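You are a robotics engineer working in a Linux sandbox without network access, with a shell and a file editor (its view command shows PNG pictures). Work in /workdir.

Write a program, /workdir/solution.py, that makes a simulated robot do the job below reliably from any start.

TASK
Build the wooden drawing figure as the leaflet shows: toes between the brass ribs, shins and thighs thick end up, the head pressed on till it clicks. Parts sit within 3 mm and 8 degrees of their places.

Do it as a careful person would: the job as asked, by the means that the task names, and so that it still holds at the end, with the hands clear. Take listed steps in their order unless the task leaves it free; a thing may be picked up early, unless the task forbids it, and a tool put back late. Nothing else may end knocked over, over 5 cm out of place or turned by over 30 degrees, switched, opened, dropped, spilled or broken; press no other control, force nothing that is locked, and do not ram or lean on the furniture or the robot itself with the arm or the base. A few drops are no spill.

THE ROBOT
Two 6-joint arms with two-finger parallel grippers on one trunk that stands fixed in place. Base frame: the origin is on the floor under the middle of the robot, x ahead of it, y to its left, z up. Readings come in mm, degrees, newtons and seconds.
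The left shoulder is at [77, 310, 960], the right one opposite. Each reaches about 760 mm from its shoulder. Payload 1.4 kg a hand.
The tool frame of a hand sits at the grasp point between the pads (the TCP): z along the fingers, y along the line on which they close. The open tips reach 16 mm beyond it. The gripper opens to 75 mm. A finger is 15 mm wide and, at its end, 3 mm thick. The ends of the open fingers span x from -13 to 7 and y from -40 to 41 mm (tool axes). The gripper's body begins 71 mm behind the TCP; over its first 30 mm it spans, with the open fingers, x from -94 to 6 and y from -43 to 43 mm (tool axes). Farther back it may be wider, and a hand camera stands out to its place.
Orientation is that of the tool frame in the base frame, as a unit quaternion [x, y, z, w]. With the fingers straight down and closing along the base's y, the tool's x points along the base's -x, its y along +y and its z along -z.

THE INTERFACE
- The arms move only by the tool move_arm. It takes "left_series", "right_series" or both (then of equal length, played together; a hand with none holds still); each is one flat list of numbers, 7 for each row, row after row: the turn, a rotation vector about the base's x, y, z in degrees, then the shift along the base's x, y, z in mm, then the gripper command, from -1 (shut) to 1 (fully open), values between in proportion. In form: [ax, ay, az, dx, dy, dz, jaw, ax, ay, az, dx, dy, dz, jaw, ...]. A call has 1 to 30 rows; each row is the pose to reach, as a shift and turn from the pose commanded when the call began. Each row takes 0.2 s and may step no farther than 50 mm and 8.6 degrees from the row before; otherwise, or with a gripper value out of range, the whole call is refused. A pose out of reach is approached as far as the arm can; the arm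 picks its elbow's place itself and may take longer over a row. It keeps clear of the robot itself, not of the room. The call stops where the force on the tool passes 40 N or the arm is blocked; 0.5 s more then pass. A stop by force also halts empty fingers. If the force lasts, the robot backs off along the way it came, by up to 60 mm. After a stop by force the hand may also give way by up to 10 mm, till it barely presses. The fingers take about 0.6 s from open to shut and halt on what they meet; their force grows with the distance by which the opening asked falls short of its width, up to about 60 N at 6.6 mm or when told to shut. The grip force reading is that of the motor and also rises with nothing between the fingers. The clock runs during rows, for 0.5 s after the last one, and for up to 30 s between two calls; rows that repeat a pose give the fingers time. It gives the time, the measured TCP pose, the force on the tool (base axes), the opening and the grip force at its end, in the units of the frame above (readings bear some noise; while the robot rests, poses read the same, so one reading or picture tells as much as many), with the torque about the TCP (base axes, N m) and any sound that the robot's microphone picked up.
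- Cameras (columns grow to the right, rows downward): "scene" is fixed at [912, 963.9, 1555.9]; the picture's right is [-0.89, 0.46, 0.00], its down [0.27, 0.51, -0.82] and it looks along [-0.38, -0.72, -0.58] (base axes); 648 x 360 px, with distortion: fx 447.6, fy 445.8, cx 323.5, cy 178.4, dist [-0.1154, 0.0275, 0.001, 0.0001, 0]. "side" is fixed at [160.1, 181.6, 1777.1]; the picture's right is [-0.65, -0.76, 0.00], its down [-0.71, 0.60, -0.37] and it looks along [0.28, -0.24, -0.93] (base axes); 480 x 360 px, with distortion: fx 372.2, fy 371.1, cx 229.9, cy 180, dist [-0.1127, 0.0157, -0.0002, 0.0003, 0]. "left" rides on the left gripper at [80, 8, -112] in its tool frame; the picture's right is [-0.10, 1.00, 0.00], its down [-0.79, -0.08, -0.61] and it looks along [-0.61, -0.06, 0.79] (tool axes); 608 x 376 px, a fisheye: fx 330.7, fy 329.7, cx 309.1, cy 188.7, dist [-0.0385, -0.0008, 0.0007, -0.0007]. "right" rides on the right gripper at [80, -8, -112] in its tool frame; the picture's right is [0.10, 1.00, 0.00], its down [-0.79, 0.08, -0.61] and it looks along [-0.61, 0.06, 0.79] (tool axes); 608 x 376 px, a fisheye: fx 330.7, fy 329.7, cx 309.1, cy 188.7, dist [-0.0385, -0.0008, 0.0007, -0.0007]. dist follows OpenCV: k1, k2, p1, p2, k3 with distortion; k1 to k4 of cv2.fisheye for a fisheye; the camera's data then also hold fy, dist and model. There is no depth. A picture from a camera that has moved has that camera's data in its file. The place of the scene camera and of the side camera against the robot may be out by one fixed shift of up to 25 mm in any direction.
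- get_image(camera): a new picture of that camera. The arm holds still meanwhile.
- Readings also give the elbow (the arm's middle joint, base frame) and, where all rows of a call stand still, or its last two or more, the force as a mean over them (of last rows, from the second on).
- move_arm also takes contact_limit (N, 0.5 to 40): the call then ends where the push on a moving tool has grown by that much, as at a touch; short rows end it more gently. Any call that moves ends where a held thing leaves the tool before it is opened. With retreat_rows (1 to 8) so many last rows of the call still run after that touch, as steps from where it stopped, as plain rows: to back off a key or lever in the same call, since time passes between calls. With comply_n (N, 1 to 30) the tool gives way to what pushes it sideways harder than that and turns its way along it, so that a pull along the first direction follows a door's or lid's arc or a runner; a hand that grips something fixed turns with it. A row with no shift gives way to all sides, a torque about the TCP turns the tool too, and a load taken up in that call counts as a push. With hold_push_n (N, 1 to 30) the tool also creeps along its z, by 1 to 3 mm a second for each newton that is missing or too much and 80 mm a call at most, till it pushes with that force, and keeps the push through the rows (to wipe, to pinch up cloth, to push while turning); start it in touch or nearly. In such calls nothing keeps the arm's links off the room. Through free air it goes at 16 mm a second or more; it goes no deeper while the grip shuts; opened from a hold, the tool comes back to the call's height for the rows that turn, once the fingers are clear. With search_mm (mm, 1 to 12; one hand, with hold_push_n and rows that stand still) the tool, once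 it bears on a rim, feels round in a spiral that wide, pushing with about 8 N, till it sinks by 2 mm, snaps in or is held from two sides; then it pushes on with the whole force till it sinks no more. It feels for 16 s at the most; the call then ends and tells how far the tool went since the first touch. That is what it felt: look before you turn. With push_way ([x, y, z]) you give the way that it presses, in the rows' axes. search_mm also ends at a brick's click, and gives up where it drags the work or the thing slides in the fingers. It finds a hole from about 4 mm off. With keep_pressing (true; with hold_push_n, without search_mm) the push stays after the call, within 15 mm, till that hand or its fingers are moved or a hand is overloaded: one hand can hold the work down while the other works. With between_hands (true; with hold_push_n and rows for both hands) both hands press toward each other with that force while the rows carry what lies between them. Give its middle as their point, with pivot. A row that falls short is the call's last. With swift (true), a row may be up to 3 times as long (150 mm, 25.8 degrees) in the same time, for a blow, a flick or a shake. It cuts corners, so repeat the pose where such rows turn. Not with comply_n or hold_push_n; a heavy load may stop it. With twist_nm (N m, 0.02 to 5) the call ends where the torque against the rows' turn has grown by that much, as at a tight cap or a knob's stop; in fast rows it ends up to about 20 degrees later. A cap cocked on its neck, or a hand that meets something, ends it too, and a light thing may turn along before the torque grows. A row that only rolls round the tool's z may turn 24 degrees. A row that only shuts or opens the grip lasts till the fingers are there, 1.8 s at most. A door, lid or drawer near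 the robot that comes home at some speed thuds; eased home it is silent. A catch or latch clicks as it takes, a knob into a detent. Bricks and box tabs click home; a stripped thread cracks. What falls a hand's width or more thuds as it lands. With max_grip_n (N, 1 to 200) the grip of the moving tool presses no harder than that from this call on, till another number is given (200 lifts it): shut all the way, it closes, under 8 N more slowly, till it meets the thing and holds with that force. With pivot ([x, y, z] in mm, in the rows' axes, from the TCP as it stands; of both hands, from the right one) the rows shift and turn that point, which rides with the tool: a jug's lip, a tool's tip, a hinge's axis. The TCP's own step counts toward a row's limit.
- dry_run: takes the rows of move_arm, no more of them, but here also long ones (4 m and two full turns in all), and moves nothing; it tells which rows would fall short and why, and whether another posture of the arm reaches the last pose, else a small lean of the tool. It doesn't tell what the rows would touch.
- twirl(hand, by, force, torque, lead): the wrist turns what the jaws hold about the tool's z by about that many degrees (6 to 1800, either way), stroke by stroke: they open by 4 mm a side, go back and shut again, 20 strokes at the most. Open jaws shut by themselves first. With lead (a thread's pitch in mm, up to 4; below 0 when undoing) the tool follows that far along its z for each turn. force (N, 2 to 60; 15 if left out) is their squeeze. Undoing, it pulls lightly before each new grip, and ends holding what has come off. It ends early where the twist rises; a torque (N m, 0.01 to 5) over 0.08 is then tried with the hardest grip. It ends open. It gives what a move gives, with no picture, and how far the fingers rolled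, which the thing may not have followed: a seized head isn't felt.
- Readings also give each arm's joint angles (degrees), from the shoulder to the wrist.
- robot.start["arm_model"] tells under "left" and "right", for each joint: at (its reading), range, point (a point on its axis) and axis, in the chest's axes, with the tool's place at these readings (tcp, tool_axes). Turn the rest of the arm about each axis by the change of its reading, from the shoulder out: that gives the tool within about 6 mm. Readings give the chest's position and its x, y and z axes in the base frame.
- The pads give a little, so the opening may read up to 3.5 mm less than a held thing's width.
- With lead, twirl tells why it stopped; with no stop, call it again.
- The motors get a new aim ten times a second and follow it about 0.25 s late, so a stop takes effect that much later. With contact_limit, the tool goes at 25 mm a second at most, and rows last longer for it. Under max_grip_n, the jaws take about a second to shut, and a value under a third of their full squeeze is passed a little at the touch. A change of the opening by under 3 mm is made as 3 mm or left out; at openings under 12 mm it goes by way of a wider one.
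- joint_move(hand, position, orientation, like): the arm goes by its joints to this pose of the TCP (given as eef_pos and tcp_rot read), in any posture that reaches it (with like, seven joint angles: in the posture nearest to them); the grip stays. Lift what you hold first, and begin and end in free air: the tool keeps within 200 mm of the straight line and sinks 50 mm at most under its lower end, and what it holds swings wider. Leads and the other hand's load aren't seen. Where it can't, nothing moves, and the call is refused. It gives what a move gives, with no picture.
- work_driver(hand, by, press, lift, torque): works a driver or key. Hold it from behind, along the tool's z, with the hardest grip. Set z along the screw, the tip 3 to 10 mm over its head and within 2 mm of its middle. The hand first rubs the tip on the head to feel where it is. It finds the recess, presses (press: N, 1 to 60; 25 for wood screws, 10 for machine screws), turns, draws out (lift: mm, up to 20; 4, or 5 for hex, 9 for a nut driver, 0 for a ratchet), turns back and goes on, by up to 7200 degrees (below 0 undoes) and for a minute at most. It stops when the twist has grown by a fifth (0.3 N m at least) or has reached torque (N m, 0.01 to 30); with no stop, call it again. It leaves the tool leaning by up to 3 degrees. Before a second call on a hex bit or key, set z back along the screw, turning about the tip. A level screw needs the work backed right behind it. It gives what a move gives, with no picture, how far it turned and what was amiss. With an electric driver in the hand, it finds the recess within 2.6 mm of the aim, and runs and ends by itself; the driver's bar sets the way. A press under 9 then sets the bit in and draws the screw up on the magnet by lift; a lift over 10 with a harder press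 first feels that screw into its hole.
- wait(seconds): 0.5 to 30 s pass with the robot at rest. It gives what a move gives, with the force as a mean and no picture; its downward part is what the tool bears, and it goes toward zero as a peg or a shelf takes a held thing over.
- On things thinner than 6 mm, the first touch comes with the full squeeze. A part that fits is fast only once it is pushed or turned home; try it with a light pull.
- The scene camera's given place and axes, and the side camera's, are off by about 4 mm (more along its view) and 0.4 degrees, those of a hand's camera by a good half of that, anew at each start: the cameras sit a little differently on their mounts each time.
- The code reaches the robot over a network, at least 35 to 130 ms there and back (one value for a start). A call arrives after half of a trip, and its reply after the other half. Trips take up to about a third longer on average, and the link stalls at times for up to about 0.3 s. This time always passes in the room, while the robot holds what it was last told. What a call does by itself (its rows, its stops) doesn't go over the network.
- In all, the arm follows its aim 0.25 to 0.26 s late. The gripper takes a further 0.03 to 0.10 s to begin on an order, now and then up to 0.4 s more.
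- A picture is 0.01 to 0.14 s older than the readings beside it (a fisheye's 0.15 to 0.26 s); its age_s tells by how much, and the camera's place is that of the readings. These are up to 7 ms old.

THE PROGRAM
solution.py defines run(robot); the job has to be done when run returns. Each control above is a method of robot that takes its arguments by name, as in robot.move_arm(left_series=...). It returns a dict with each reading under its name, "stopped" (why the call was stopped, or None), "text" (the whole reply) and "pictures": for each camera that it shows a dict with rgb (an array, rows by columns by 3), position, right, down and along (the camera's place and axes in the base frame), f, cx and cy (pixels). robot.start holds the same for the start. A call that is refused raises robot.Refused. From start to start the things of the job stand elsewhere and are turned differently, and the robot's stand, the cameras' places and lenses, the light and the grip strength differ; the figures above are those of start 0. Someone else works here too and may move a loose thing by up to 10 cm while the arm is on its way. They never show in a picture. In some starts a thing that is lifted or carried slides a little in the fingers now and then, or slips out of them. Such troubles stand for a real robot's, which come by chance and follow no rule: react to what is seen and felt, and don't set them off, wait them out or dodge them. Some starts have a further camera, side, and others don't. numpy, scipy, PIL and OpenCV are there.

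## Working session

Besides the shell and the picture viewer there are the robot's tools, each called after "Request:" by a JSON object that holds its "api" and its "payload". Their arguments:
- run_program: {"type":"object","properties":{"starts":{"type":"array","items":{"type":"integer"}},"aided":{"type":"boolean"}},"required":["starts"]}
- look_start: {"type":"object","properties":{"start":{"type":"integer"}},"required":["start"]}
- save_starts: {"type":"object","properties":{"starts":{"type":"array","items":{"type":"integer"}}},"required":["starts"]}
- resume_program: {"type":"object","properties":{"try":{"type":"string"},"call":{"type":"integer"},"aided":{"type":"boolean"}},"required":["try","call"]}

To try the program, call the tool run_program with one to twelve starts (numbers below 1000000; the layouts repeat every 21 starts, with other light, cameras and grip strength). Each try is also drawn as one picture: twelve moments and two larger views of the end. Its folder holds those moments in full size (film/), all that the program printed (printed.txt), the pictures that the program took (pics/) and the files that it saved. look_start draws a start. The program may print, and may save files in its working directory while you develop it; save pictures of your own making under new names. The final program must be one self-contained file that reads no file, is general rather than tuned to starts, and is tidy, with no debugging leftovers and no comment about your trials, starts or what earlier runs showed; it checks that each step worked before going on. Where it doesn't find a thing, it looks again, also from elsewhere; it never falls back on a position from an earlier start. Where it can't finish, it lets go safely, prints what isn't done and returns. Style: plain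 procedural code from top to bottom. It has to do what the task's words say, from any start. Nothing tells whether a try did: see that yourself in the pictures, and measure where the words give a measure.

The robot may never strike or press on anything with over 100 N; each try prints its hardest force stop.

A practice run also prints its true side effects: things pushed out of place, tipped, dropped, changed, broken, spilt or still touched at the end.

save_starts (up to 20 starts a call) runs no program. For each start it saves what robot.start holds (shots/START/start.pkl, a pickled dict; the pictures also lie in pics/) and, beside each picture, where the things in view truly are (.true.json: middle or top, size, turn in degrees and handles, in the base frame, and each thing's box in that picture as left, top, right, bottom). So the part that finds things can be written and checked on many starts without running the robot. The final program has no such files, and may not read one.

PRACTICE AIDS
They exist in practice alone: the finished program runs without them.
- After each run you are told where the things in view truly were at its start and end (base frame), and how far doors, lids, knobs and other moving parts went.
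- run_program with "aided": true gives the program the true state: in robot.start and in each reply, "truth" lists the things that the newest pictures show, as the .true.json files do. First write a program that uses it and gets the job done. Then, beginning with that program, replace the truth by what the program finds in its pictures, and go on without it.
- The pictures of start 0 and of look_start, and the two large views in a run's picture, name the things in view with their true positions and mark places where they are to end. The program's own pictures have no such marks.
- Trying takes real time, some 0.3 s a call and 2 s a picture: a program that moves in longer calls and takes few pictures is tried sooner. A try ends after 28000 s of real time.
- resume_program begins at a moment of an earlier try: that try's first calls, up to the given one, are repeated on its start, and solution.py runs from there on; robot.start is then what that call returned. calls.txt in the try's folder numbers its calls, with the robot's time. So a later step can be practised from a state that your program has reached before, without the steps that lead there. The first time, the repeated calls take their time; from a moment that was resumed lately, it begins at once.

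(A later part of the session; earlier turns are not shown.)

```bash
cd /workdir; cat src/c_survey.py src/d_parts.py
```

```text
# ---------------------------------------------------------------- the hand's shape, pictures and self-calibration

def finger(side):
    stations = [box(xs, (0, side * thick), [z]) for z, xs, thick in [(16, (-4.5, 6), 2.3), (0, (-18, 6.3), 5.3), (-25, (-37, 6), 13), (-60, (-89, 8.5), 26)]]
    return shape([np.vstack(stations[:3]), np.vstack(stations[2:])], step=3, crisp=False)


FINGERS = {side: finger(side) for side in (-1, 1)}
PALM = shape([box((-100, 9), (-48, 48), (-90, -58)), lathe((-190, 32), (-90, 32), at=(-44, 0, 0), sides=8)], step=6)
CAMERA = shape([box((-12, 12), (-12, 12), (-23, 1)), np.vstack([box((-6, 6), [0], (-18, -4)), box((-14, 14), [70], (36, 50))])], step=5)  # in its own frame
FINGER_RIM = np.array([(-34.9, 0, -28.7), (-22.7, 0, -8.7), (-11.4, 0, 7.3), (-3.7, 0, 14.8), (4.7, 0.3, 16),
                       (5.7, 2.6, 17), (5.7, 5.3, 3.3), (5.7, 7.2, -8.7), (5.7, 13.5, -24.7)])


def hand_solids(T, opening):
    across = np.multiply.outer(opening, (0, 0.5, 0))
    return [(FINGERS[side], T @ pose(side * across)) for side in (-1, 1)] + [(PALM, T @ pose(0 * across))]


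def photograph(arm):
    take_readings(arm, arm.robot.wait(seconds=0.5))
    picture = arm.robot.get_image(camera=arm.name)["pictures"][arm.name]
    T = tool(arm.nominal, arm.read)
    T[:3, :3] = Rotation.from_matrix(np.transpose([picture[k] for k in ("right", "down", "along")])).as_matrix() @ camera_mount(arm.side)[:3, :3].T
    shades = tones(picture["rgb"])
    view = SimpleNamespace(arm=arm, read=joints_for(arm.nominal, T), slack=-PLAY * arm.way, width=arm.width, rgb=picture["rgb"], tones=shades, edges=edge_field(shades),
                           fields={}, known=[], other_hand=[], f=np.array([picture["f"], picture["fy"]]), centre=np.array([picture["cx"], picture["cy"]]), dist=picture["dist"])
    place_view(view)
    view.free = open_pixels(view)
    return view


def place_view(view, jitter=0):
    view.joints = view.read + bend(view.arm, view.read) + view.slack + jitter
    view.hand = tool(view.arm, view.joints)
    view.T = view.hand @ view.arm.mount


def open_pixels(view):
    """The mask of the pixels that the camera's own hand leaves free."""
    height, width = view.rgb.shape[:2]
    pixels = np.stack(np.meshgrid(np.arange(1.5, width, 4), np.arange(1.5, height, 4)), -1)
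    far = carry(view.arm.mount, 400 * bearings(view, pixels).reshape(-1, 3))
    hidden = (norm(pixels - view.centre) > 325).ravel()
    for form, T in hand_solids(np.eye(4), view.width):
        hidden |= hidden_by(form, carry(inv(T), far), carry(inv(T), view.arm.mount[:3, 3]), 3)
    return cv2.resize(np.uint8(~hidden).reshape(pixels.shape[:2]), (width, height), interpolation=cv2.INTER_NEAREST)


def find_mount(arm, views):
    """Shifts the camera on the hand till the fingers' outline lies where its pictures show it."""
    lens = SimpleNamespace(T=arm.mount, f=views[0].f, centre=views[0].centre, dist=views[0].dist)
    rim = np.vstack([np.linspace(a, b, 7)[1:-1] for a, b in zip(FINGER_RIM, FINGER_RIM[1:])]) + (0, views[0].width / 2, 0)
    rim, along = [np.vstack([v, v * (1, -1, 1)]) for v in (rim, np.repeat(unit(np.diff(FINGER_RIM, axis=0)), 5, 0))]
    normals = unit((project(lens, rim + along) - project(lens, rim))[:, ::-1] * (1, -1))
    shifts = lattice(*[np.arange(-12, 12.1, 0.75)] * 3)
    field = blurred(np.mean([view.edges for view in views], 0), 1.5)
    shift = shifts[edge_match(field, project(lens, rim + shifts[:, None]), normals).sum(1).argmax()]
    for spread in (2, 1.5, 1, 1):
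        offsets, weights = np.median([nearest_edges(view, project(lens, rim + shift), normals, spread) for view in views], 0)
        rates = pixel_rates(lens, rim + shift, normals)
        shift = shift + np.linalg.solve(rates.T * weights @ rates, rates.T * weights @ offsets)
    arm.mount = pose(-shift) @ arm.mount


def matches(a, b):
    likeness = a.marks @ b.marks.T
    i, j = np.arange(len(likeness)), likeness.argmax(1)
    second, best = np.sqrt(2.00001 - 2 * np.partition(likeness, -2, axis=1)[:, -2:]).T
    across = unit(np.cross(b.T[:3, 3] - a.T[:3, 3], a.rays @ a.T[:3, :3].T))
    good = (likeness.argmax(0)[j] == i) & (best < 0.8 * second) & (np.abs((across * (b.rays[j] @ b.T[:3, :3].T)).sum(1)) < 0.2)
    i, j = i[good], j[good]
    agreed = cv2.findEssentialMat(a.rays[i, :2] / a.rays[i, 2:], b.rays[j, :2] / b.rays[j, 2:], np.eye(3), cv2.RANSAC, 0.99, 0.004)[1] if len(i) > 15 else None
    return np.c_[i, j][agreed.ravel() > 0] if agreed is not None and agreed.sum() >= 15 else np.zeros((0, 2), int)


def landmarks(views):
    """Features seen in three views or more. For each sighting: the view, the landmark and the ray."""
    for view in views:
        spots, marks = cv2.SIFT_create(contrastThreshold=0.015).detectAndCompute(cv2.cvtColor(view.rgb, cv2.COLOR_RGB2GRAY), view.free)
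        view.marks, view.rays = np.sqrt(marks / marks.sum(1, keepdims=True)), bearings(view, np.array([spot.pt for spot in spots]) - 0.25)
    first = np.cumsum([0] + [len(view.rays) for view in views])
    pairs = np.vstack([matches(a, b) + first[[m, n]] for m, a in enumerate(views) for n, b in enumerate(views[:m]) if a.T[:3, 2] @ b.T[:3, 2] > 0.5])
    track = sparse.csgraph.connected_components(sparse.coo_matrix((np.ones(len(pairs)), pairs.T), shape=(first[-1],) * 2), directed=False)[1]
    seen_in = np.repeat(np.arange(len(views)), np.diff(first))
    count = np.bincount(track)
    good = ((count >= 3) & (count == np.bincount(np.unique(np.c_[track, seen_in], axis=0)[:, 0])))[track]
    return seen_in[good], np.unique(track[good], return_inverse=True)[1], np.vstack([view.rays for view in views])[good]


def blocks(values, columns):
    return sparse.bsr_matrix((values, columns, np.arange(len(values) + 1))).tocsr()


def summed(values, groups):
    total = np.zeros((groups.max() + 1,) + values.shape[1:])
    np.add.at(total, groups, values)
    return total


def calibrate(arms, views):
    """Bundle adjustment of the joints' offsets and flex, the cameras' aim and the shoulders' places. Gives the error left, in pixels."""
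    for arm in arms:
        find_mount(arm, [view for view in views if view.arm is arm])
    for view in views:
        view.free = open_pixels(view)
    seen_in, mark, rays = landmarks(views)
    fixings = [(arm.base, arm.mount) for arm in arms]
    spread = np.r_[np.tile(np.r_[1, 1, 3, 3, 3, 3, 0.3 * FLEX + 1e-4, 0.25, 0.25, 0.25, 8, 8, 8], 2), np.full(6 * len(views), 0.05)]
    x, places = np.zeros(len(spread)), None
    for turn in range(20):
        for arm, (base, mount), own in zip(arms, fixings, x[:36].reshape(2, 18)):
            arm.offsets, arm.flex, arm.mount, arm.base = own[:6], FLEX + own[6:12], pose(turn=own[12:15]) @ mount, pose(own[15:]) @ base
        rates = np.zeros((len(views), 6, len(x)))
        for k, view in enumerate(views):
            place_view(view, x[36 + 6 * k:42 + 6 * k])
            twists, axes = levers(links(view.arm, view.joints), view.T[:3, 3]), view.hand[:3, :3].T
            swings = np.c_[np.cross(axes, view.T[:3, 3] - view.hand[:3, 3]) * np.pi / 180, axes]
            own = 18 * (view.arm is arms[1])
            rates[k, :, own:own + 18] = np.vstack([twists, twists * loads(view.arm, view.read)[:, None], swings, np.eye(3, 6)]).T
            rates[k, :, 36 + 6 * k:42 + 6 * k] = twists.T
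        rates = rates.reshape(-1, len(x))
        cameras = np.array([view.T for view in views])[seen_in]
        eyes, seen = cameras[:, :3, 3], (cameras[:, :3, :3] @ rays[..., None])[..., 0]
        if places is None:
            across = 1.0001 * np.eye(3) - seen[:, :, None] * seen[:, None]
            places = np.linalg.solve(summed(across, mark), summed(across @ (eyes + 1000 * seen)[..., None], mark))[..., 0]
        way, far = unit(places[mark] - eyes), norm(places[mark] - eyes)
        errors = norm(way - seen) * views[0].f[0]
        weights = 800 / np.hypot(1, errors / max(0.7, 25 * 0.65 ** turn))
        by_place = (np.eye(3) - way[:, :, None] * way[:, None]) * (weights / far)[:, None, None]
        by_camera = np.concatenate([-by_place, np.cross(np.eye(3), seen[:, None]) * np.radians(weights)[:, None, None]], 2)
        A, B, misfit = blocks(by_place, mark), blocks(by_camera, seen_in), ((way - seen) * weights[:, None]).ravel()
        slack = blocks(np.linalg.inv(summed(by_place @ by_place + np.eye(3) * 10 / far[:, None, None] ** 2, mark)), np.arange(len(places)))
        B.resize(A.shape[0], len(rates))
        shared = B.T @ A @ slack
        normal = rates.T @ (B.T @ B - shared @ (A.T @ B)).toarray() @ rates + np.diag(spread ** -2)
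        change = -np.linalg.solve(normal, rates.T @ (B.T @ misfit - shared @ (A.T @ misfit)) + x / spread ** 2)
        x = x + change
        places = places - (slack @ (A.T @ (misfit + B @ (rates @ change)))).reshape(-1, 3)
    return np.median(errors)


HOME = np.array([50, 0, 100, 70, 0, 0.0])
SURVEY = np.array([(34, 6, 104, 54, 34, 61), (-5, 9, 98, 52, 13, 12), (-21, 13, 101, 37, 42, 52), (-33, 9, 109, 14, 8, 9),
                   (-32, -34, 130, 63, -2, -23), (-26, -16, 121, 64, 1, -24), (-25, 11, 102, 66, -24, 101), (-35, 44, 40, 74, 11, 49),
                   (-24, 48, 37, 79, -1, 7), (-17, 43, 39, 82, 10, 50), (19, 44, 40, 83, -2, 66), (26, 36, 53, 76, 6, 101),
                   (63, 9, 97, 79, 34, 83), (60, 8, 96, 78, 16, 62)])


def for_side(arm, q):
    """A posture of the left arm, mirrored for the right one."""
    return q * np.array([arm.side, 1, 1, 1, arm.side, arm.side])


def survey(arms):
    """Pictures of the whole table from well above it, with both hands."""
    views = []
    for arm in arms:
        follow(arm, [for_side(arm, HOME)])
    for arm in arms:
        for q in SURVEY:
            follow(arm, [for_side(arm, q)])
            views.append(photograph(arm))
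        follow(arm, [for_side(arm, HOME)])
    return views


# ---------------------------------------------------------------- the kit's shapes; origins at the bottom of the bore, z along it

def bores(*heights, radius=2.8, xs=(0,)):
    return [(x, z, radius) for z in heights for x in xs]


def limb(*rings):
    """A round piece whose rings (z, x of the middle, radii) need not share an axis."""
    return np.vstack([lathe((z, *radii), at=(x, 0, 0), sides=12) for z, x, *radii in rings])


FORMS = {
    "foot": shape([lathe((0, 9), (11.8, 8.5), (15.5, 7.1)),
                   np.vstack([box((-8, 8), [-4], (0, 12.8)), box((-8.8, 8.8), [-27], (0, 8.8)), box((-4.9, 4.9), [-36.3], (0, 5.3))])], bores(0, 15.5)),
    "shin": shape([lathe((0, 5.8), (15, 7.5), (30.6, 8.7), (41, 8.0))], bores(0, 41)),
    "ball": shape([bead(9, 12.8)], bores(0, 12.8), step=1.5),
    "thigh": shape([lathe((0, 7.8), (20, 11.1), (39, 13.2), (54, 11.7))], bores(0, 54)),
    "pelvis": shape([lathe((0, 28.5, 13), (6.7, 31.3, 14.8), (17.7, 29.2, 13.2), (27.6, 21.3, 9.1), sides=24), pin(0, 2.4, 27, 102)], bores(0, xs=(-18, 18))),
    "waist": shape([bead(13, 16)], bores(0, 16, radius=3.8)),
    "chest": shape([lathe((0, 17.2, 10.6), (16.8, 25.8, 14.8), (29, 28, 16.2), (40.7, 26.8, 15.4), (48.2, 15.3, 8.6), sides=24), lathe((48, 6.1), (58, 6.1)),
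                    box((-45.2, 45.2), (-6.4, 6.4), (25.1, 29.7)), pin(-41, 2.4, 29, 46.8), pin(41, 2.4, 29, 46.8)], bores(0, 58, radius=3.6)),
    "arm": shape([bead(10.8, 14.7), limb((10.5, 14.8, 4.9), (4.6, 14.9, 8.4), (-8.5, 17.6, 8.1), (-45, 25.2, 5.8)), bead(6, 10, at=(25.4, 0, -55)),
                  limb((-54, 25.4, 5.5), (-60, 25.5, 6.6), (-82.3, 26.5, 3.8)), limb((-82, 26.5, 3), (-95, 26.6, 3.2, 7), (-103, 26.3, 1.2, 3.1))], bores(14.7, radius=3.6)),
    "head": shape([lathe((0, 7.2), (5, 10.4), (12, 12.5), (20, 13.4), (27, 12.2), (32, 10.2), (36, 4))], bores(0, radius=3.8)),
    "stand": shape([lathe((0, 64.8), (14.7, 64.8), (17.5, 62.3), sides=48)] + [lathe((17, 1.6), (172, 1.6), (175, 0.4), at=(x, 0, 0), sides=6) for x in (-18, 18)]
                   + [box((x - 1, x + 1), (-29, -16), (17, 20)) for x in (-28.8, -6.6, 6.6, 28.8)], step=3),
    "holder": shape([box((-7.7, 7.7), (-7.7, 7.7), (0, 109)), box((-24, 24), (-7.2, 7.2), (108.4, 117))], step=3),
    "mat": shape([box((-125, 125), (-110, 110), (0, 9))], step=6),
    "peg": shape([lathe((0, 1.6), (10, 1.6), sides=6)]),
    "leaflet": shape([box((-92, 92), (-210, 210), (0, 3)), np.vstack([box((-92, -89), (-210, 210), [0]), box((47, 50), (-210, 210), [262])])]
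                     + [np.vstack([box((-89, 81), (y - 1.5, y + 1.5), [2]), box([14], (y - 1.5, y + 1.5), [197])]) for y in (-125, 125)], step=8),
}
ON_RACK = [spin("z", yaw) @ pose((20, 0, 117)) @ spin("y", 4) for yaw in (0, 180)]
FORMS["rack"] = shape(FORMS["holder"].pieces + [carry(T, piece) for T in ON_RACK for piece in FORMS["arm"].pieces], step=3)
FORMS["ribs"] = shape(FORMS["stand"].pieces[3:])
ROUND = ("shin", "ball", "thigh", "waist", "head")
UPRIGHT, OVER = (0, 0, 0), (180, 0, 0)
RESTS = {"foot": [UPRIGHT, (0, 90, 0), (0, -90, 0), (30, 0, 0), (-30, 0, 0)], "shin": [UPRIGHT, (86, 0, 0), OVER], "ball": [UPRIGHT, (90, 0, 0)],
         "thigh": [UPRIGHT, (83, 0, 0), OVER], "pelvis": [UPRIGHT, (97, 0, 0)], "waist": [UPRIGHT, (45, 0, 0), (90, 0, 0)], "chest": [UPRIGHT, (88, 0, 0)],
         "arm": [(90, 0, 0), (-90, 0, 0)], "head": [UPRIGHT, (86, 0, 0)], "rack": [UPRIGHT]}


def seats(kind, base, height, top, *places):
    """A step of the leaflet: the part, what it goes on, its poses there, and how far the rod or pin stands above them."""
    return [SimpleNamespace(kind=kind, base=base, T=raised(T, height), lift=top - height) for T in places or [np.eye(4)]]


RODS, SHOULDERS = pose([(-18, 0, 0), (18, 0, 0)]), spin("z", [0, 180]) @ pose((41, 0, 0))
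STEPS = [seats("foot", "stand", 17.5, 175, *RODS), seats("shin", "stand", 33, 175, *RODS), seats("ball", "stand", 74, 175, *RODS),
         seats("thigh", "stand", 86.8, 175, *RODS), seats("ball", "stand", 140.8, 175, *RODS), seats("pelvis", "stand", 153.6, 175),
         seats("waist", "pelvis", 27.6, 102), seats("chest", "pelvis", 43.6, 102), seats("arm", "chest", 29.7, 46.8, *SHOULDERS),
         seats("head", "chest", 58, 58)]
HOVER, RISE, SLACK = 14, 40, 12  # mm: above a rod's tip, above a hold, and between the open fingers and a part
KIT = [seat.kind for step in STEPS for seat in step]
BASES = ("pelvis", "chest")


def thing(kind, T):
    return SimpleNamespace(kind=kind, form=FORMS[kind], T=T, margin=0.3, views=None, seat=None, rise=RISE)


def middle(item):
    return carry(item.T, item.form.middle)


def levelled(T, point):
    """The pose, turned about a point till its z is up."""
    return turned_about(point, unit(np.cross(T[:3, 2], UP)) * angle(T[:3, 2], UP)) @ T


def base_of(world, seat):
    return next(item for item in [world.stand] + world.built if item.kind == seat.base)


def seat_pose(world, seat):
    """The pose of a part in its seat, straight below the tip of what it goes on."""
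    tip = base_of(world, seat).T @ raised(seat.T, seat.lift)
    return raised(levelled(tip, tip[:3, 3]), -seat.lift)


def open_seats(world):
    """The empty seats of the first step that isn't done."""
    empty = [[seat for seat in step if all(item.seat is not seat for item in world.built)] for step in STEPS]
    return next(filter(None, empty), [])


def in_hands(world):
    return [arm.held for arm in world.arms if arm.held]
```

```bash
cd /workdir; cat src/e_fit.py src/f_find.py
```

```text
# ---------------------------------------------------------------- finding poses in pictures

def as_things(solids, margin=0.3):
    return [SimpleNamespace(form=form, T=T, margin=margin) for form, T in solids]


def outline_of(group, view, others):
    """The edge samples that a view shows of some things, past its own hand, each other and the others."""
    scene = list({id(item): item for item in [*group, *others, *view.other_hand, *as_things(hand_solids(view.hand, view.width), 1)]}.values())
    parts = [outline(item.form, item.T, view, [(other.form, other.T, other.margin) for other in scene if other is not item]) for item in group]
    return [np.concatenate(column) for column in zip(*parts)]


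def edge_rates(group, view, others):
    """The group's outline in a view, how its shifts and turns move that outline, and the weight of each sample."""
    points, pixels, normals, lengths = outline_of(group, view, others)
    rates = pixel_rates(view, points, normals)
    return points, pixels, normals, np.c_[rates, np.radians(np.cross(points - middle(group[0]), rates))], lengths / (1.5 + (rates ** 2).sum(1))


def match_when_shifted(group, view, others, shifts):
    """How well the group's outline fits a view for each of many small shifts; the largest count a little less."""
    points, pixels, normals, _, weights = edge_rates(group, view, others)
    moved = pixels + np.tensordot(shifts, project(view, points + np.eye(3)[:, None]) - pixels, 1)
    return edge_match(blurred(view.edges, 1), moved, normals) @ weights * (1 - 0.1 * (norm(shifts) / shifts.max()) ** 2)


def aligned(view, group, others, reach):
    """A copy of the view, shifted across its line of sight by up to reach mm so that the group fits it best."""
    shifts = lattice(*[np.arange(-reach, reach + 0.1, 0.5)] * 2) @ np.linalg.svd([middle(group[0]) - view.T[:3, 3]])[2][1:]
    back = pose(-shifts[match_when_shifted(group, view, others, shifts).argmax()])
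    return SimpleNamespace(**vars(view) | {"T": back @ view.T, "hand": back @ view.hand})


def shift_to_fit(group, views, others, reach):
    """Shifts the group by up to reach mm to where it fits all the views best."""
    shifts = lattice(*[np.linspace(-reach, reach, 15)] * 3)
    shift = shifts[sum(match_when_shifted(group, view, others, shifts) for view in views).argmax()]
    for item in group:
        item.T = pose(shift) @ item.T


def fit(groups, views, others=(), doubt=((5, 5, 5, 20, 20, 20),), drift=(0.3,), spreads=(2.5, 2, 1.5, 1, 1, 0.8), axes=np.eye(3)):
    """Moves rigid groups of things till their edges lie on those of the pictures, and gives the views as corrected. doubt: for each group, how far
    it may be off (mm along and degrees about the base's axes, or the given axes for the first one); drift: how far each view's place may be off."""
    prior = np.diag(np.r_[np.broadcast_to(doubt, (len(groups), 6)), np.outer(np.broadcast_to(drift, len(views)), (1, 1, 1, 0.12, 0.12, 0.12))].ravel() ** -2.0)
    prior[:6, :6] = np.kron(np.eye(2), axes) @ prior[:6, :6] @ np.kron(np.eye(2), axes.T)
    x, views, others = np.zeros(len(prior)), [SimpleNamespace(**vars(view)) for view in views], sum(groups, list(others))
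    for spread in spreads:
        normal, pull = prior.copy(), -prior @ x
        for k, group in enumerate(groups):
            for v, view in enumerate(views, len(groups)):
                points, pixels, normals, rates, weights = edge_rates(group, view, others)
                if len(points) > 4:
                    offsets, trust = nearest_edges(view, pixels, normals, spread)
                    rates = np.c_[rates, -rates[:, :3], -np.radians(np.cross(points - view.T[:3, 3], rates[:, :3]))]
                    own = np.r_[6 * k:6 * k + 6, 6 * v:6 * v + 6]
                    normal[np.ix_(own, own)] += rates.T * (weights * trust) @ rates
                    pull[own] += rates.T * (weights * trust) @ offsets
        change = np.linalg.solve(normal, pull)
        x += change
        for group, step in zip(groups, change.reshape(-1, 6)):
            move = turned_about(middle(group[0]), step[3:], step[:3])
            for item in group:
                item.T = move @ item.T
        for view, step in zip(views, change.reshape(-1, 6)[len(groups):]):
            view.T, view.hand = turned_about(view.T[:3, 3], step[3:], step[:3]) @ np.array([view.T, view.hand])
    return views


def agreement(group, views, others):
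    """How well the views bear out a group's outline, from 0 to 1."""
    matched, length = 0, 10
    for view in views:
        _, pixels, normals, lengths = outline_of(group, view, others)
        matched += np.max([edge_match(view.edges, pixels + k * normals, normals) for k in (-1, 0, 1)], 0) @ lengths
        length += lengths.sum()
    return matched / length


LOOKS = (spin("z", 137.508 * np.arange(200)) @ spin("y", np.degrees(np.arccos(np.linspace(-0.995, 0.995, 200)))))[:, :3, 2]


@cache
def silhouettes(kind):
    """For each direction of view: evenly spread samples of the outline, as points, directions and the length that each stands for."""
    form, rows = FORMS[kind], []
    count = int(np.clip(form.radius, 20, 64))
    for look in LOOKS:
        chosen = edges_seen(form, form.middle + 400 * look)
        way = np.cumsum(norm(np.cross(form.along[chosen], look)))
        chosen = chosen[np.searchsorted(way, (np.arange(count) + 0.5) / count * way[-1])]
        rows.append(np.c_[form.points[chosen], unit(form.along[chosen]) * way[-1] / count])
    return np.float32(rows)


def clues(view, blur):
    """For each pixel: its edge, blurred, whether it counts, and its brightness."""
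    if blur not in view.fields:
        counts = view.free.copy()
        for item in view.other_hand:
            for piece in item.form.pieces:
                cv2.fillConvexPoly(counts, cv2.convexHull(np.int32(project(view, carry(item.T, piece)))), 0)
        for item in view.known:
            _, pixels, normals, lengths = outline(item.form, item.T, view)
            half = normals[:, ::-1] * (1, -1) * lengths[:, None] / 2
            cv2.polylines(counts, np.int32(np.stack([pixels - half, pixels + half], 1) + 0.5), False, 0, 2)
        edges = blurred(view.edges * counts[..., None], blur) * (1 + 0.64 * blur ** 2) ** 0.5
        view.fields[blur] = np.dstack([edges, counts, view.tones[..., 0]])
    return view.fields[blur]


def evidence(kind, poses, views, blur):
    """For each pose: the length of outline, in pixels, that the views confirm, less a price for each pixel that they should. Dark bores add to it."""
    total, form, undo = 0, FORMS[kind], inv(poses)
    for view in views:
        eyes, local = carry(undo, view.T[:3, 3]), np.float32(inv(view.T) @ poses)
        rows = silhouettes(kind)[((eyes - form.middle) @ LOOKS.T).argmax(1)]
        points = rows[..., :3] @ np.swapaxes(local[:, :3, :3], 1, 2) + local[:, None, :3, 3]
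        pixels = through_lens(view, points)
        dx, dy = np.moveaxis(through_lens(view, points + rows[..., 3:] @ np.swapaxes(local[:, :3, :3], 1, 2)) - pixels, -1, 0)
        a, b, counts, _ = np.moveaxis(sample(clues(view, blur), pixels), -1, 0)
        length = np.hypot(dx, dy) + 1e-6
        total = total + ((a * (dy * dy - dx * dx) - 2 * b * dx * dy) / length - 0.2 * counts * length).sum(1)
        for x, z, radius in form.holes:
            facing = np.maximum(unit(eyes - (x, 0, z))[:, 2] * (1 if z else -1) - 0.2, 0)
            around = sample(clues(view, blur), through_lens(view, carry(local, lathe((z, 0), (z, radius + 2.2), at=(x, 0, 0), sides=5)[4:])))
            darker = np.clip((around[:, 1:, 3].mean(1) - around[:, 1:, 3].std(1) - around[:, 0, 3]) / 0.15, -1, 1)
            total += 4 * radius * view.f[0] / norm(eyes) * facing * darker * around[..., 2].min(1)
    return total


def without(views, items):
    """Copies of the views in which the outlines of these things don't count."""
    return [SimpleNamespace(**vars(view) | {"known": items, "fields": {}}) for view in views]


def search(kind, poses, views, shift, turn, keep=4):
    """A random search with shrinking steps (mm, degrees) for the best pose. The poses to begin with come in groups; the best of a few groups are tried."""
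    def moved(steps):
        return turned_about(carry(poses, FORMS[kind].middle), steps[..., 3:], steps[..., :3]) @ poses

    dice, poses = np.random.default_rng(0), poses.reshape(len(poses), -1, 4, 4)
    scores = evidence(kind, poses.reshape(-1, 4, 4), views, 2).reshape(len(poses), -1)
    poses = poses[np.arange(len(poses)), scores.argmax(1)][np.argsort(-scores.max(1))[:keep]]
    for size, blur in ((1, 2), (0.8, 2), (0.6, 1.3), (0.5, 1.3), (0.4, 1.3), (0.3, 0.8), (0.2, 0.8), (0.15, 0.8)):
        steps = size * dice.normal(size=(48, len(poses), 6)) * np.r_[np.broadcast_to(shift, 3), np.broadcast_to(turn, 3)]
        scores = evidence(kind, moved(steps).reshape(-1, 4, 4), views, blur).reshape(48, -1)
        poses = moved(np.take_along_axis(steps, np.argsort(-scores, 0)[:5, :, None], 0).mean(0))
    return poses[evidence(kind, poses, views, 0.8).argmax()]


# ---------------------------------------------------------------- finding everything on the table

def table_grid(step):
    return np.dstack(np.meshgrid(np.arange(170, 1000, step), np.arange(-850, 851, step), indexing="ij")).astype(float)


def mosaic(views, step, height, picture):
    """A map of the table: the mean over the views of picture(view, the cells' pixels), near views counting more."""
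    grid, total, weights = table_grid(step), 0, 0.1
    points = np.dstack([grid, np.broadcast_to(height, grid.shape[:2])])
    for view in views:
        pixels = project(view, points)
        weight = (cv2.erode(sample(view.free, pixels), np.ones((3, 3))) * (300 / norm(points - view.T[:3, 3])) ** 2)[..., None]
        total, weights = total + weight * np.atleast_3d(picture(view, pixels)), weights + weight
    return np.float32(total / weights)


def flat_edges(views, step, height):
    return mosaic(views, step, height, lambda view, pixels: edge_field(sample(view.tones, pixels)))


def peaks(heights, apart, count):
    """Row and column of a map's highest peaks."""
    found = np.argwhere(heights == ndimage.maximum_filter(heights, apart))
    return found[np.argsort(-heights[tuple(found.T)])[:count]]


def footprints(kind, edges, height, yaws):
    """Poses on the table in which a big thing's lowest edges best fit the table's map of edges (4 mm a cell)."""
    form, scores = FORMS[kind], []
    low = (form.points[:, 2] == 0) & (np.abs(form.points[:, :2] / form.corners[:, :2].max(0)) > 0.7).any(1)
    reach = int(form.radius / 4) + 3
    for T in spin("z", yaws):
        kernel, along = np.zeros((2 * reach + 1,) * 2, complex), carry(T, form.along[low]) @ (1, 1j, 0)
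        np.add.at(kernel, tuple(np.round(carry(T, form.points[low])[:, :2].T / 4).astype(int) + reach), np.conj(along) ** 2 / np.abs(along))
        scores.append(blurred(cv2.filter2D(edges[..., 0], -1, kernel.real) + cv2.filter2D(edges[..., 1], -1, kernel.imag), 1))
    best = tuple(peaks(np.max(scores, 0), 7, 100).T)
    return pose(np.c_[table_grid(4)[best], np.full(len(best[0]), height)]) @ spin("z", yaws[np.argmax(scores, 0)[best]])


def find_pair(kind, poses, views):
    """The two things of a kind, from poses near which they may stand."""
    found = []
    for _ in range(2):
        item = thing(kind, search(kind, poses, views, 5, (0.4, 0.4, 1.5), keep=2))
        fit([[item]], views, doubt=(10, 10, 10, 1.5, 1.5, 5), drift=3, spreads=(5, 3, 2, 1.5, 1))
        poses = poses[norm(poses[:, :2, 3] - item.T[:2, 3]) > 1.3 * item.form.radius]
        found.append(item)
    return found


def level(arms, views):
    """Finds the mats and moves each shoulder so that its camera sees them level and in the same places. Gives the mats."""
    height = max(np.arange(660, 830, 5), key=lambda z: (flat_edges(views, 10, z) ** 2).sum())
    mats = find_pair("mat", footprints("mat", flat_edges(views, 4, height), height - 8, np.arange(0, 180, 3))[:15], views)
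    flat = [thing("mat", pose((*mat.T[:2, 3], mats[0].T[2, 3])) @ spin("z", heading_of(mat.T))) for mat in mats]
    for arm in arms:
        own, seen = [view for view in views if view.arm is arm], [thing("mat", mat.T) for mat in mats]
        fit([[mat] for mat in seen], own, doubt=(10, 10, 10, 1, 1, 1), spreads=(6, 4, 3, 2, 1.5, 1, 1))
        here, there = [np.vstack([carry(mat.T, mat.form.corners) for mat in pair]) for pair in (seen, flat)]
        turn = Rotation.align_vectors(there - there.mean(0), here - here.mean(0))[0].as_rotvec(degrees=True)
        change = turned_about(here.mean(0), turn, there.mean(0) - here.mean(0))
        arm.base = change @ arm.base
        for view in own:
            view.T, view.hand = change @ view.T, change @ view.hand
    return flat


def find_leaflets(world, views):
    poses = footprints("leaflet", flat_edges(views, 4, world.table), world.table, np.arange(-45, 46, 3))
    poses = poses[poses[:, 0, 3] > min(mat.T[0, 3] for mat in world.mats) + 100]
    return find_pair("leaflet", np.vstack([poses, poses @ spin("z", 180)]), views)


def find_stand(world, views):
    poses = footprints("stand", flat_edges(views, 4, world.table + 12), world.table, np.zeros(1))[:6]
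    poses = (poses[:, None] @ spin("z", np.arange(0, 180, 6))).reshape(-1, 4, 4)
    stand = thing("stand", search("stand", poses, views, 3, (0.3, 0.3, 4)))
    fit([[stand]], views, doubt=(5, 5, 5, 0.5, 0.5, 5), drift=0.7)
    either = stand.T @ spin("z", [0, 180])
    feet = sum(evidence("foot", either @ item.seat.T, views, 0.8) for item in world.built[:2])
    stand.T, world.stand = either[(evidence("ribs", either, views, 0.8) + feet).argmax()], stand
    for item in world.built:
        item.T = seat_pose(world, item.seat)


def surface(world, places):
    """The height of the table or the mat under each place."""
    on_mat = [distance_to(mat.form, carry(inv(mat.T), np.insert(places[..., :2], 2, world.table + 4, -1))) < 0 for mat in world.mats]
    return world.table + 9 * np.any(on_mat, 0)


def standing_out(world, views):
    """A map, 2 mm a cell, of where something small differs from its surroundings."""
    def contrast(view, pixels):
        return sample(np.clip(norm(view.tones - tones(cv2.medianBlur(view.rgb, 51))) / 0.25 - 0.2, 0, 1), pixels)

    grid = table_grid(2)
    marks = mosaic(views, 2, surface(world, grid) + 6, contrast)[..., 0]
    for item in world.leaflets + [world.stand]:
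        marks[distance_to(item.form, (grid - item.T[:2, 3]) @ item.T[:2, :3] * (1, 1, 0) + UP) < 3] = 0
    return cv2.morphologyEx(marks, cv2.MORPH_OPEN, cv2.getStructuringElement(cv2.MORPH_ELLIPSE, (7, 7)))


def blobs(world, marks, size):
    spots = table_grid(2)[tuple(peaks(blurred(marks, size / 2) - 0.6 * blurred(marks, 1.5 * size) - (marks < 0.2), 7, 300).T)]
    spots = spots[spots[:, 0] < max(leaflet.T[0, 3] for leaflet in world.leaflets)][:50]
    return np.c_[spots, surface(world, spots)]


def best_views(views, point, count):
    """The views that show a point largest."""
    ranked = sorted(views, key=lambda view: norm(view.T[:3, 3] - point))
    return [view for view in ranked if sample(view.free, project(view, point + 10 * np.eye(3))).all()][:count]


@cache
def lying(kind):
    """Poses of a part with its lowest point at the height 0 and its middle above the origin."""
    form = FORMS[kind]
    turns = np.vstack([spin("z", np.arange(0, 360, 18) if any(tilt) or kind not in ROUND else [0]) @ pose(turn=tilt) for tilt in RESTS[kind]])
    return pose(np.c_[-carry(turns, form.middle)[:, :2], -carry(turns, form.corners)[..., 2].min(1)]) @ turns


def overlap(a, b):
    """How deep two things seem to be in each other."""
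    return -min(distance_to(p.form, carry(inv(p.T) @ q.T, np.vstack([q.form.cloud, q.form.middle]))).min() for p, q in ((a, b), (b, a)))


def lowest(item):
    return carry(item.T, item.form.corners)[:, 2].min()


def resting(world, kind, place, steps):
    """Poses in which a part may rest at these steps from a place, grouped by how it is turned."""
    levels = np.unique(surface(world, place[:2] + lattice((-12, 12), (-12, 12))))
    places = lattice(place[0] + steps, place[1] + steps, levels)
    return pose(places) @ lying(kind)[:, None]


def find_parts(world, views, kinds, known):
    """Tries each kind of part at each blob, and keeps the best fits that don't overlap."""
    marks, views = standing_out(world, views), without(views, world.mats + known)
    candidates, found = [], []
    for kind in sorted(set(kinds)):
        size, steps = (10, np.arange(-12, 13, 6)) if kind in BASES else (10, np.arange(-5, 6, 5)) if kind in ("foot", "arm") else (5, np.arange(-3, 4, 3))
        spots = [(resting(world, kind, spot, steps), near, 3 + sum(view.f[0] / norm(view.T[:3, 3] - spot) for view in near))
                 for spot in blobs(world, marks, size) if len(near := best_views(views, spot, 8)) > 3]
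        rough = [evidence(kind, poses.reshape(-1, 4, 4), near[:5], 2).max() / scale for poses, near, scale in spots]
        for k in np.argsort(rough)[::-1][:6 + 5 * kinds.count(kind)]:
            poses, near, scale = spots[k]
            item = thing(kind, search(kind, poses, near, 2, 2 if kind == "rack" else 9, keep=6))
            if -5 < lowest(item) - world.table < 14:
                doubts = sum(other.kind == kind and norm(middle(other) - middle(item)) < 12 for other in world.refuted)
                candidates.append((evidence(kind, item.T[None], near, 0.8)[0] / scale * 0.5 ** doubts, item))
    for score, item in sorted(candidates, key=lambda entry: -entry[0]):
        item.score = score
        if score > 0 and all(overlap(item, other) < 2.5 for other in found + known):
            found.append(item)
    return found
```

```bash
cd /workdir; cat src/h_look.py src/i_work.py
```

```text
# ---------------------------------------------------------------- moving and looking closely

class Mishap(Exception):
    pass


def require(condition, trouble):
    if not condition:
        raise Mishap(trouble)


def glide(arm, *poses, pace=5, **options):
    """Moves the hand in straight lines. Gives the way from the last pose to where the hand has got."""
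    path = [hand_pose(arm)]
    for T in poses:
        start, shares = path[-1], np.linspace(0, 1, int(1.1 * norm(T[:3, 3] - path[-1][:3, 3]) / pace) + 2)[1:, None]
        path += list(turned_about(start[:3, 3], shares * turn_of(T @ inv(start)), shares * (T - start)[:3, 3]) @ start)
    q = joints_for(arm, np.array(path[1:]))
    require((freedom(arm, q) > -10).all(), f"the {arm.name} arm can't reach")
    follow(arm, q, pace, **options)
    return (hand_pose(arm) - poses[-1])[:3, 3]


def come_down(arm, T, within):
    """Lowers the hand to a pose, and again from a little above till it ends that near, sideways."""
    for _ in range(5):
        glide(arm, raised(T, 14), raised(T, 8))
        glide(arm, raised(T, 4), pace=3)
        if norm(glide(arm, T, pace=3)[:2]) < within:
            break


def withdraw(arm):
    """Lifts the hand straight out of the tight place that it may be in."""
    height, arm.way_out = arm.way_out - hand_pose(arm)[2, 3], 0
    if height > 3:
        glide(arm, raised(hand_pose(arm), height), pace=8)


def go(world, arm, *goals):
    """Takes the arm to the first of these postures that it finds a free way to."""
    withdraw(arm)
    way = next((way for goal in goals if (way := route(world, arm, goal)) is not None), None)
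    require(way is not None, f"the {arm.name} arm finds no free way")
    require(follow(arm, way), f"the {arm.name} arm was stopped")


def park(world, arm):
    if np.abs(joints_now(arm) - for_side(arm, HOME)).max() > 5:
        go(world, arm, for_side(arm, HOME))
    if arm.astray:
        regain_aim(arm)


def set_jaws(arm, opening, **options):
    arm.opening = min(opening, 75.0)
    send(arm, np.tile(arm.aim, (7, 1)), **options)


def stances():
    """Hand poses whose camera has the origin in view, beyond the fingertips."""
    heading, pitch, roll, far = lattice(np.arange(0, 360, 15), np.arange(-15, 75, 12), (-25, 0, 25), (175, 215, 270, 350)).T
    return spin("z", heading) @ spin("y", 180 - pitch) @ spin("z", roll) @ pose((-80, 0, 112) - np.outer(far, (-0.375, 0, 0.927)))


STANCES = stances()


def insight(world, arm, eyes, item, spots):
    """For each eye: how much it would tell of the place of some spots on an item, as a 3 x 3 matrix."""
    blockers = [(other.form, other.T, other.margin) for other in standing(world, item) + holding_hand(other_arm(world, arm))]
    share = in_sight(np.tile(spots, (len(eyes), 1)), np.repeat(eyes, len(spots), 0), blockers).reshape(len(eyes), -1).mean(1)
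    way = eyes - spots.mean(0)
    return (np.eye(3) - unit(way)[:, :, None] * unit(way)[:, None]) * (share ** 2 * (200 / norm(way)) ** 2)[:, None, None]


def holding_hand(arm):
    return as_things(hand_solids(hand_pose(arm), arm.width) + [(CAMERA, hand_pose(arm) @ arm.mount)], 1) if arm.held else []


def look(world, arm, item, views, also=np.zeros((0, 3))):
    """Takes the picture that adds most to what the views show of an item, and of some further spots."""
    spots = np.vstack([carry(item.T, item.form.cloud[::len(item.form.cloud) // 30 + 1]), also])
    q = joints_for(arm, pose(spots.mean(0)) @ STANCES)
    q = world.dice.permutation(q[freedom(arm, q) > 5])[:250]
    q = q[travel_room(world, arm, q) > 12]
    require(len(q), f"the {arm.name} camera can't get a view of the {item.kind}")
    eyes = np.vstack([(tool(arm, q) @ arm.mount)[:, :3, 3], *[view.T[:3, 3] for view in views]])
    matrices, ways = insight(world, arm, eyes, item, spots), eyes - spots.mean(0)
    gains = np.log(np.linalg.det(matrices[:len(q)] + matrices[len(q):].sum(0) + 0.03 * np.eye(3))) - 0.001 * norm(q - joints_now(arm))
    gains -= 2 * (angle(ways[:len(q), None], ways[len(q):]) < 25).any(1)
    go(world, arm, *q[np.argsort(-gains)[:6]])
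    view = photograph(arm)
    view.other_hand = holding_hand(other_arm(world, arm))
    return view


def nearest_arm(world, item):
    return min(world.arms, key=lambda arm: norm(middle(item) - arm.base[:3, 3]))


def look_twice(world, arm, item, views=(), also=np.zeros((0, 3))):
    first = look(world, arm, item, list(views), also)
    return [*views, first, look(world, arm, item, [*views, first], also)]


def examine(world, item):
    """Settles a loose part's pose from two close views."""
    arm = nearest_arm(world, item)
    park(world, other_arm(world, arm))
    views = look_twice(world, arm, item)
    poses = item.T[None] if item.kind == "arm" else np.vstack([resting(world, item.kind, middle(item), np.arange(-3, 4, 3)), [[item.T] * 9]])
    item.T = search(item.kind, poses, without(views, world.mats + standing(world, item)), 1.5, 6, keep=8)
    item.views = fit([[item]], views, standing(world), doubt=(3, 3, 3, 10, 10, 10), drift=0.7)
    if agreement([item], item.views, standing(world)) < 0.35:
        world.refuted.append(item)
        raise Mishap(f"the {item.kind} isn't where it was")
    if item.kind in ("ball", "waist") and item.T[2, 2] < 0:
        item.T = item.T @ turned_about(item.form.middle, OVER)
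    if angle(item.T[:3, 2], UP) < (15 if item.kind in ROUND else 2.5):
        item.T = levelled(item.T, middle(item))


def fit_figure(world, seat, views, drift):
    """Finds the figure in the views. Gives what the seat is on, and the views as corrected."""
    base, others = base_of(world, seat), standing(world) + in_hands(world)
    rest = [item for item in [world.stand] + world.built if item is not base and item.seat is not seat]
    world.stand.T = levelled(world.stand.T, carry(world.stand.T, 170 * UP))
    for item in world.built:
        item.T = nearest_fit(item, seat_pose(world, item.seat)) if item.kind not in BASES else item.T
    shift_to_fit([base] + rest, views, others, 10)
    views = fit([[base] + rest], views, others, doubt=(2, 2, 2, 0.5, 0.5, 3), drift=drift)
    require(agreement([base] + rest, views, others) > 0.3, "the stand isn't where it was")
    return base, views


def fit_hold(world, item, seat, views):
    """Finds the held part and what it goes on in the holder's view and the other hand's. Gives how well the part is seen."""
    own, fingers, others = views[0], views[1].other_hand[:2], standing(world) + [item]
    item.T, fixed, drift = own.hand @ item.in_hand, np.full(6, 0.01), np.r_[0.01, np.full(len(views) - 1, 0.7)]
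    views = [own] + fit([fingers], [aligned(view, fingers + [item], others, 8) for view in views[1:]], others, doubt=fixed, drift=1)
    base, views = fit_figure(world, seat, views, drift)
    x, z, swing = lattice(np.arange(-8, 9, 2), np.arange(-8, 9, 2), np.arange(-48, 49, 8)).T
    slid = own.hand @ turned_about(item.grip.at, np.outer(swing, (0, 1, 0)), np.c_[x, 0 * x, z]) @ item.in_hand
    masked, kept = without(views, standing(world)), item.T
    poses = np.array([search(item.kind, poses, masked, 0.8, 2.5) for poses in (kept[None], slid)])
    scores = evidence(item.kind, poses, masked, 0.8)
    item.T = poses[int(scores[1] > scores[0] + 0.15 * abs(scores[0]) + 5)]
    doubt = [(1.5, 0.7, 1.5, 3, 5, 3), (1, 1, 1, 0.3, 0.3, 1) if base is world.stand else (1, 1, 1, 2, 2, 2)]
    views = fit([[item], [base]], views, others, doubt, 2 * drift, (1.5, 1.2, 1, 0.8, 0.8), own.hand[:3, :3])
    item.in_hand = inv(views[0].hand) @ item.T
    return agreement([item], views, others)


# ---------------------------------------------------------------- taking, setting down and threading

SQUEEZE = 45


def take(world, plan):
    arm, item, hand = plan.arm, plan.item, plan.start
    park(world, other_arm(world, arm))
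    set_jaws(arm, plan.grip.width + SLACK)
    go(world, arm, joints_for(arm, raised(hand, item.rise)))
    view, before, earlier, item.views = photograph(arm), middle(item), item.views, None
    seen = fit([[item]], [aligned(view, [item], standing(world), 6)] + earlier, standing(world), doubt=(1, 1, 1, 0.1, 0.1, 2), drift=1)[0]
    require(agreement([item], [seen], standing(world)) > 0.3, f"the {item.kind} has moved")
    item.T = pose(carry(view.hand @ inv(seen.hand), middle(item)) - middle(item)) @ item.T
    hand = pose(middle(item) - before) @ hand
    arm.way_out = hand[2, 3] + item.rise
    come_down(arm, raised(hand, 5), 1.5)
    require(norm(glide(arm, hand, pace=3)) < 6, f"the hand met something beside the {item.kind}")
    set_jaws(arm, 0, max_grip_n=SQUEEZE)
    if not -5 < arm.width - plan.grip.width < 2:
        let_go(arm, plan.grip.width)
        raise Mishap(f"the grip on the {item.kind} failed")
    aside = (inv(hand_pose(arm)) @ hand)[1, 3]
    arm.held, item.in_hand, item.grip, item.rise = item, pose((0, -aside, 0)) @ inv(hand_pose(arm)) @ item.T, plan.grip, RISE
    world.loose, world.vacated = [other for other in world.loose if other is not item], world.vacated + [middle(item)]
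    withdraw(arm)


def let_go(arm, width):
    set_jaws(arm, width + SLACK)
    arm.held = None
    withdraw(arm)


def has_slipped(arm):
    return arm.width < 0.55 * arm.held.grip.width


def set_down(world, arm, hand):
    item = arm.held
    go(world, arm, joints_for(arm, raised(hand, RISE)))
    require(not has_slipped(arm), f"the {item.kind} has slipped out")
    arm.way_out = hand[2, 3] + RISE
    glide(arm, raised(hand, 10))
    glide(arm, raised(hand, -1), pace=3)
    item.T = hand @ item.in_hand
    world.loose.append(item)
    let_go(arm, item.grip.width)


def sight_in(world, arm, seat):
    """Measures the held part and what it goes on with both cameras. Gives the part's pose in its seat."""
    item, helper, own = arm.held, other_arm(world, arm), photograph(arm)
    require(not has_slipped(arm), f"the {item.kind} has slipped out")
    item.T = own.hand @ item.in_hand
    views = look_twice(world, helper, item, [own], carry(seat_pose(world, seat), lattice((-3, 3), (-3, 3), seat.lift - np.array([-1, 5, 10]))))
    park(world, helper)
    require(fit_hold(world, item, seat, views) > 0.3, f"the {item.kind} isn't seen in the hand")
    return nearest_fit(item, seat_pose(world, seat))


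def onto_tip(world, arm, hand):
    """Lowers the held part past the hand's pose at the tip; where it is blocked, tries again a little to the side."""
    for attempt in range(3):
        aim = pose(np.r_[world.dice.normal(0, 0.5 * attempt, 2), 0]) @ hand
        come_down(arm, raised(aim, 2.5), 1)
        glide(arm, raised(aim, -4), pace=3)
        if glide(arm, raised(aim, -10), pace=3)[2] < 6.5:
            return
        glide(arm, raised(hand_pose(arm), 8))
    glide(arm, raised(hand, HOVER))


def thread(world, plan):
    """Puts the held part on its rod or pin. Tells whether it did; it doesn't where the part lies in the hand otherwise than planned."""
    arm, item, seat = plan.arm, plan.item, plan.seat
    go(world, arm, joints_for(arm, raised(plan.end, seat.lift + HOVER)))
    for attempt in range(6):
        arm.way_out = plan.end[2, 3] + seat.lift + HOVER
        goal = sight_in(world, arm, seat)
        hand, off = goal @ inv(item.in_hand), (item.T - goal)[:3, 3]
        if off[2] < seat.lift - 4 and norm(off[:2]) < 4:
            break
        withdraw(arm)
        if norm((hand - plan.end)[:3, 3]) > 10 or norm(turn_of(hand @ inv(plan.end))) > 10:
            return False
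        arm.way_out = hand[2, 3] + seat.lift + HOVER
        onto_tip(world, arm, raised(hand, seat.lift))
    else:
        raise Mishap(f"the {item.kind} doesn't go on")
    for height in np.arange(plan.stop + 0.5, off[2], 30)[::-1]:
        if glide(arm, raised(hand, height))[2] > 5:
            break
    item.T, item.seat = goal, seat
    world.built.append(item)
    let_go(arm, item.grip.width)
    return True


def check_seat(world, item):
    """Makes sure that a part has sunk into its seat. One that hasn't counts as loose again."""
    arm, seat, views = nearest_arm(world, item), item.seat, []
    park(world, other_arm(world, arm))
    set_jaws(arm, 75)
    for heights in ([0], np.arange(0, seat.lift, 3)):
        views = fit_figure(world, seat, look_twice(world, arm, item, views), 0.7)[1]
        goal = nearest_fit(item, seat_pose(world, seat))
        poses = raised(goal, heights)[:, None] @ spin("z", [0] if item.kind in ROUND else np.arange(-60, 61, 10))
        item.T = search(item.kind, poses, without(views, standing(world, item)), 1, 4)
        item.views = fit([[item]], views, standing(world), doubt=(2, 2, 2, 5, 5, 8), drift=0.3)[-2:]
        seen, height, turn = agreement([item], item.views, standing(world)) > 0.3, item.T[2, 3] - goal[2, 3], turn_of(item.T @ inv(nearest_fit(item, goal)))
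        if seen and height < 4 and abs(turn[2]) < 8:
            item.T, item.views = item.T if item.kind in BASES else goal, None
            return
        item.T, found = goal, item.T
    world.built = [other for other in world.built if other is not item]
    require(seen, f"the {item.kind} isn't in its seat")
    item.T, item.seat, item.rise = found, None, max(seat.lift + HOVER - height, RISE)
    world.loose.append(item)


def choose(world, seats):
    """The plan for the part in hand, or for the part that gets to one of these seats with the fewest stops."""
    kind = seats[0].kind
    items = in_hands(world) or sorted((item for item in world.loose if item.kind == kind), key=lambda item: -item.rise)
    require(items, f"no {kind} is to be seen")
    for detours in range(3):
        for item in items:
            if not item.views and not in_hands(world):
                examine(world, item)
            plans = [plan for seat in seats if (plan := plan_move(world, item, seat, detours))]
            if plans:
                return min(plans, key=lambda plan: plan.cost)
    raise Mishap(f"no grip gets a {kind} to its place")


def advance(world, seats):
    """Brings one part to one of these seats, or at least nearer to it."""
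    plan = choose(world, seats)
    if not plan.arm.held:
        take(world, plan)
    if not plan.seat:
        set_down(world, plan.arm, plan.end)
    elif thread(world, plan):
        check_seat(world, plan.item)
        world.setbacks = 0


# ---------------------------------------------------------------- the job

def take_stock(world, views):
    """Finds the stand, the rack and the parts that are still on the table."""
    find_stand(world, views[len(views) // 2:])
    placed = [item.kind for item in world.built + in_hands(world) + world.racked]
    kinds = [kind for kind in set(KIT) for _ in range(KIT.count(kind) - placed.count(kind))]
    found = find_parts(world, views, kinds, world.leaflets + world.fixed + [world.stand] + world.built + world.racked)
    world.loose = world.racked + [item for kind in sorted(set(kinds)) for item in [item for item in found if item.kind == kind][:kinds.count(kind)]]


def first_look(robot):
    arms = [new_arm(robot, name) for name in ("left", "right")]
    views = survey(arms)
    calibrate(arms, views)
    world = SimpleNamespace(arms=arms, mats=level(arms, views), built=[], loose=[], vacated=[], refuted=[], setbacks=0, dice=np.random.default_rng(0))
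    world.table = world.mats[0].T[2, 3]
    world.leaflets = find_leaflets(world, views)
    find_stand(world, views[len(SURVEY):])
    kinds = [kind for kind in KIT if kind != "arm"] + ["rack"]
    found = find_parts(world, views, kinds, world.leaflets + [world.stand])
    rack = next(item for item in found if item.kind == "rack")
    world.fixed, world.racked = [thing("holder", rack.T)], [thing("arm", rack.T @ T) for T in ON_RACK]
    world.loose = world.racked + [item for kind in sorted(set(KIT)) for item in [item for item in found if item.kind == kind][:KIT.count(kind)]]
    return world


def recover(world):
    """Takes the hands clear and looks the whole table over again."""
    views = []
    for arm in world.arms:
        if arm.held and has_slipped(arm):
            arm.held = None
        if not arm.held and arm.width < 75:
            set_jaws(arm, arm.width + SLACK)
        withdraw(arm)
    for arm in sorted(world.arms, key=lambda arm: arm.held is not None):
        park(world, arm)
    for arm in world.arms:
        if not arm.held:
            set_jaws(arm, 75)
        for q in for_side(arm, SURVEY):
            if travel_room(world, arm, q[None])[0] > 15:
                go(world, arm, q)
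                views.append(photograph(arm))
        park(world, arm)
    world.racked = [item for item in world.racked if any(item is other for other in world.loose + world.racked) and not hasattr(item, "in_hand")]
    take_stock(world, views)


def run(robot):
    world, unsure, mishaps = first_look(robot), False, 0
    for _ in range(70):
        try:
            if unsure:
                recover(world)
            if not open_seats(world) or mishaps > 8:
                break
            advance(world, open_seats(world))
            unsure = False
        except (Mishap, robot.Refused) as trouble:
            print("Trouble:", trouble)
            unsure, mishaps, world.setbacks = True, mishaps + 1, world.setbacks + 1
            if mishaps > 9:
                break
    for arm in world.arms:
        park(world, arm)
```

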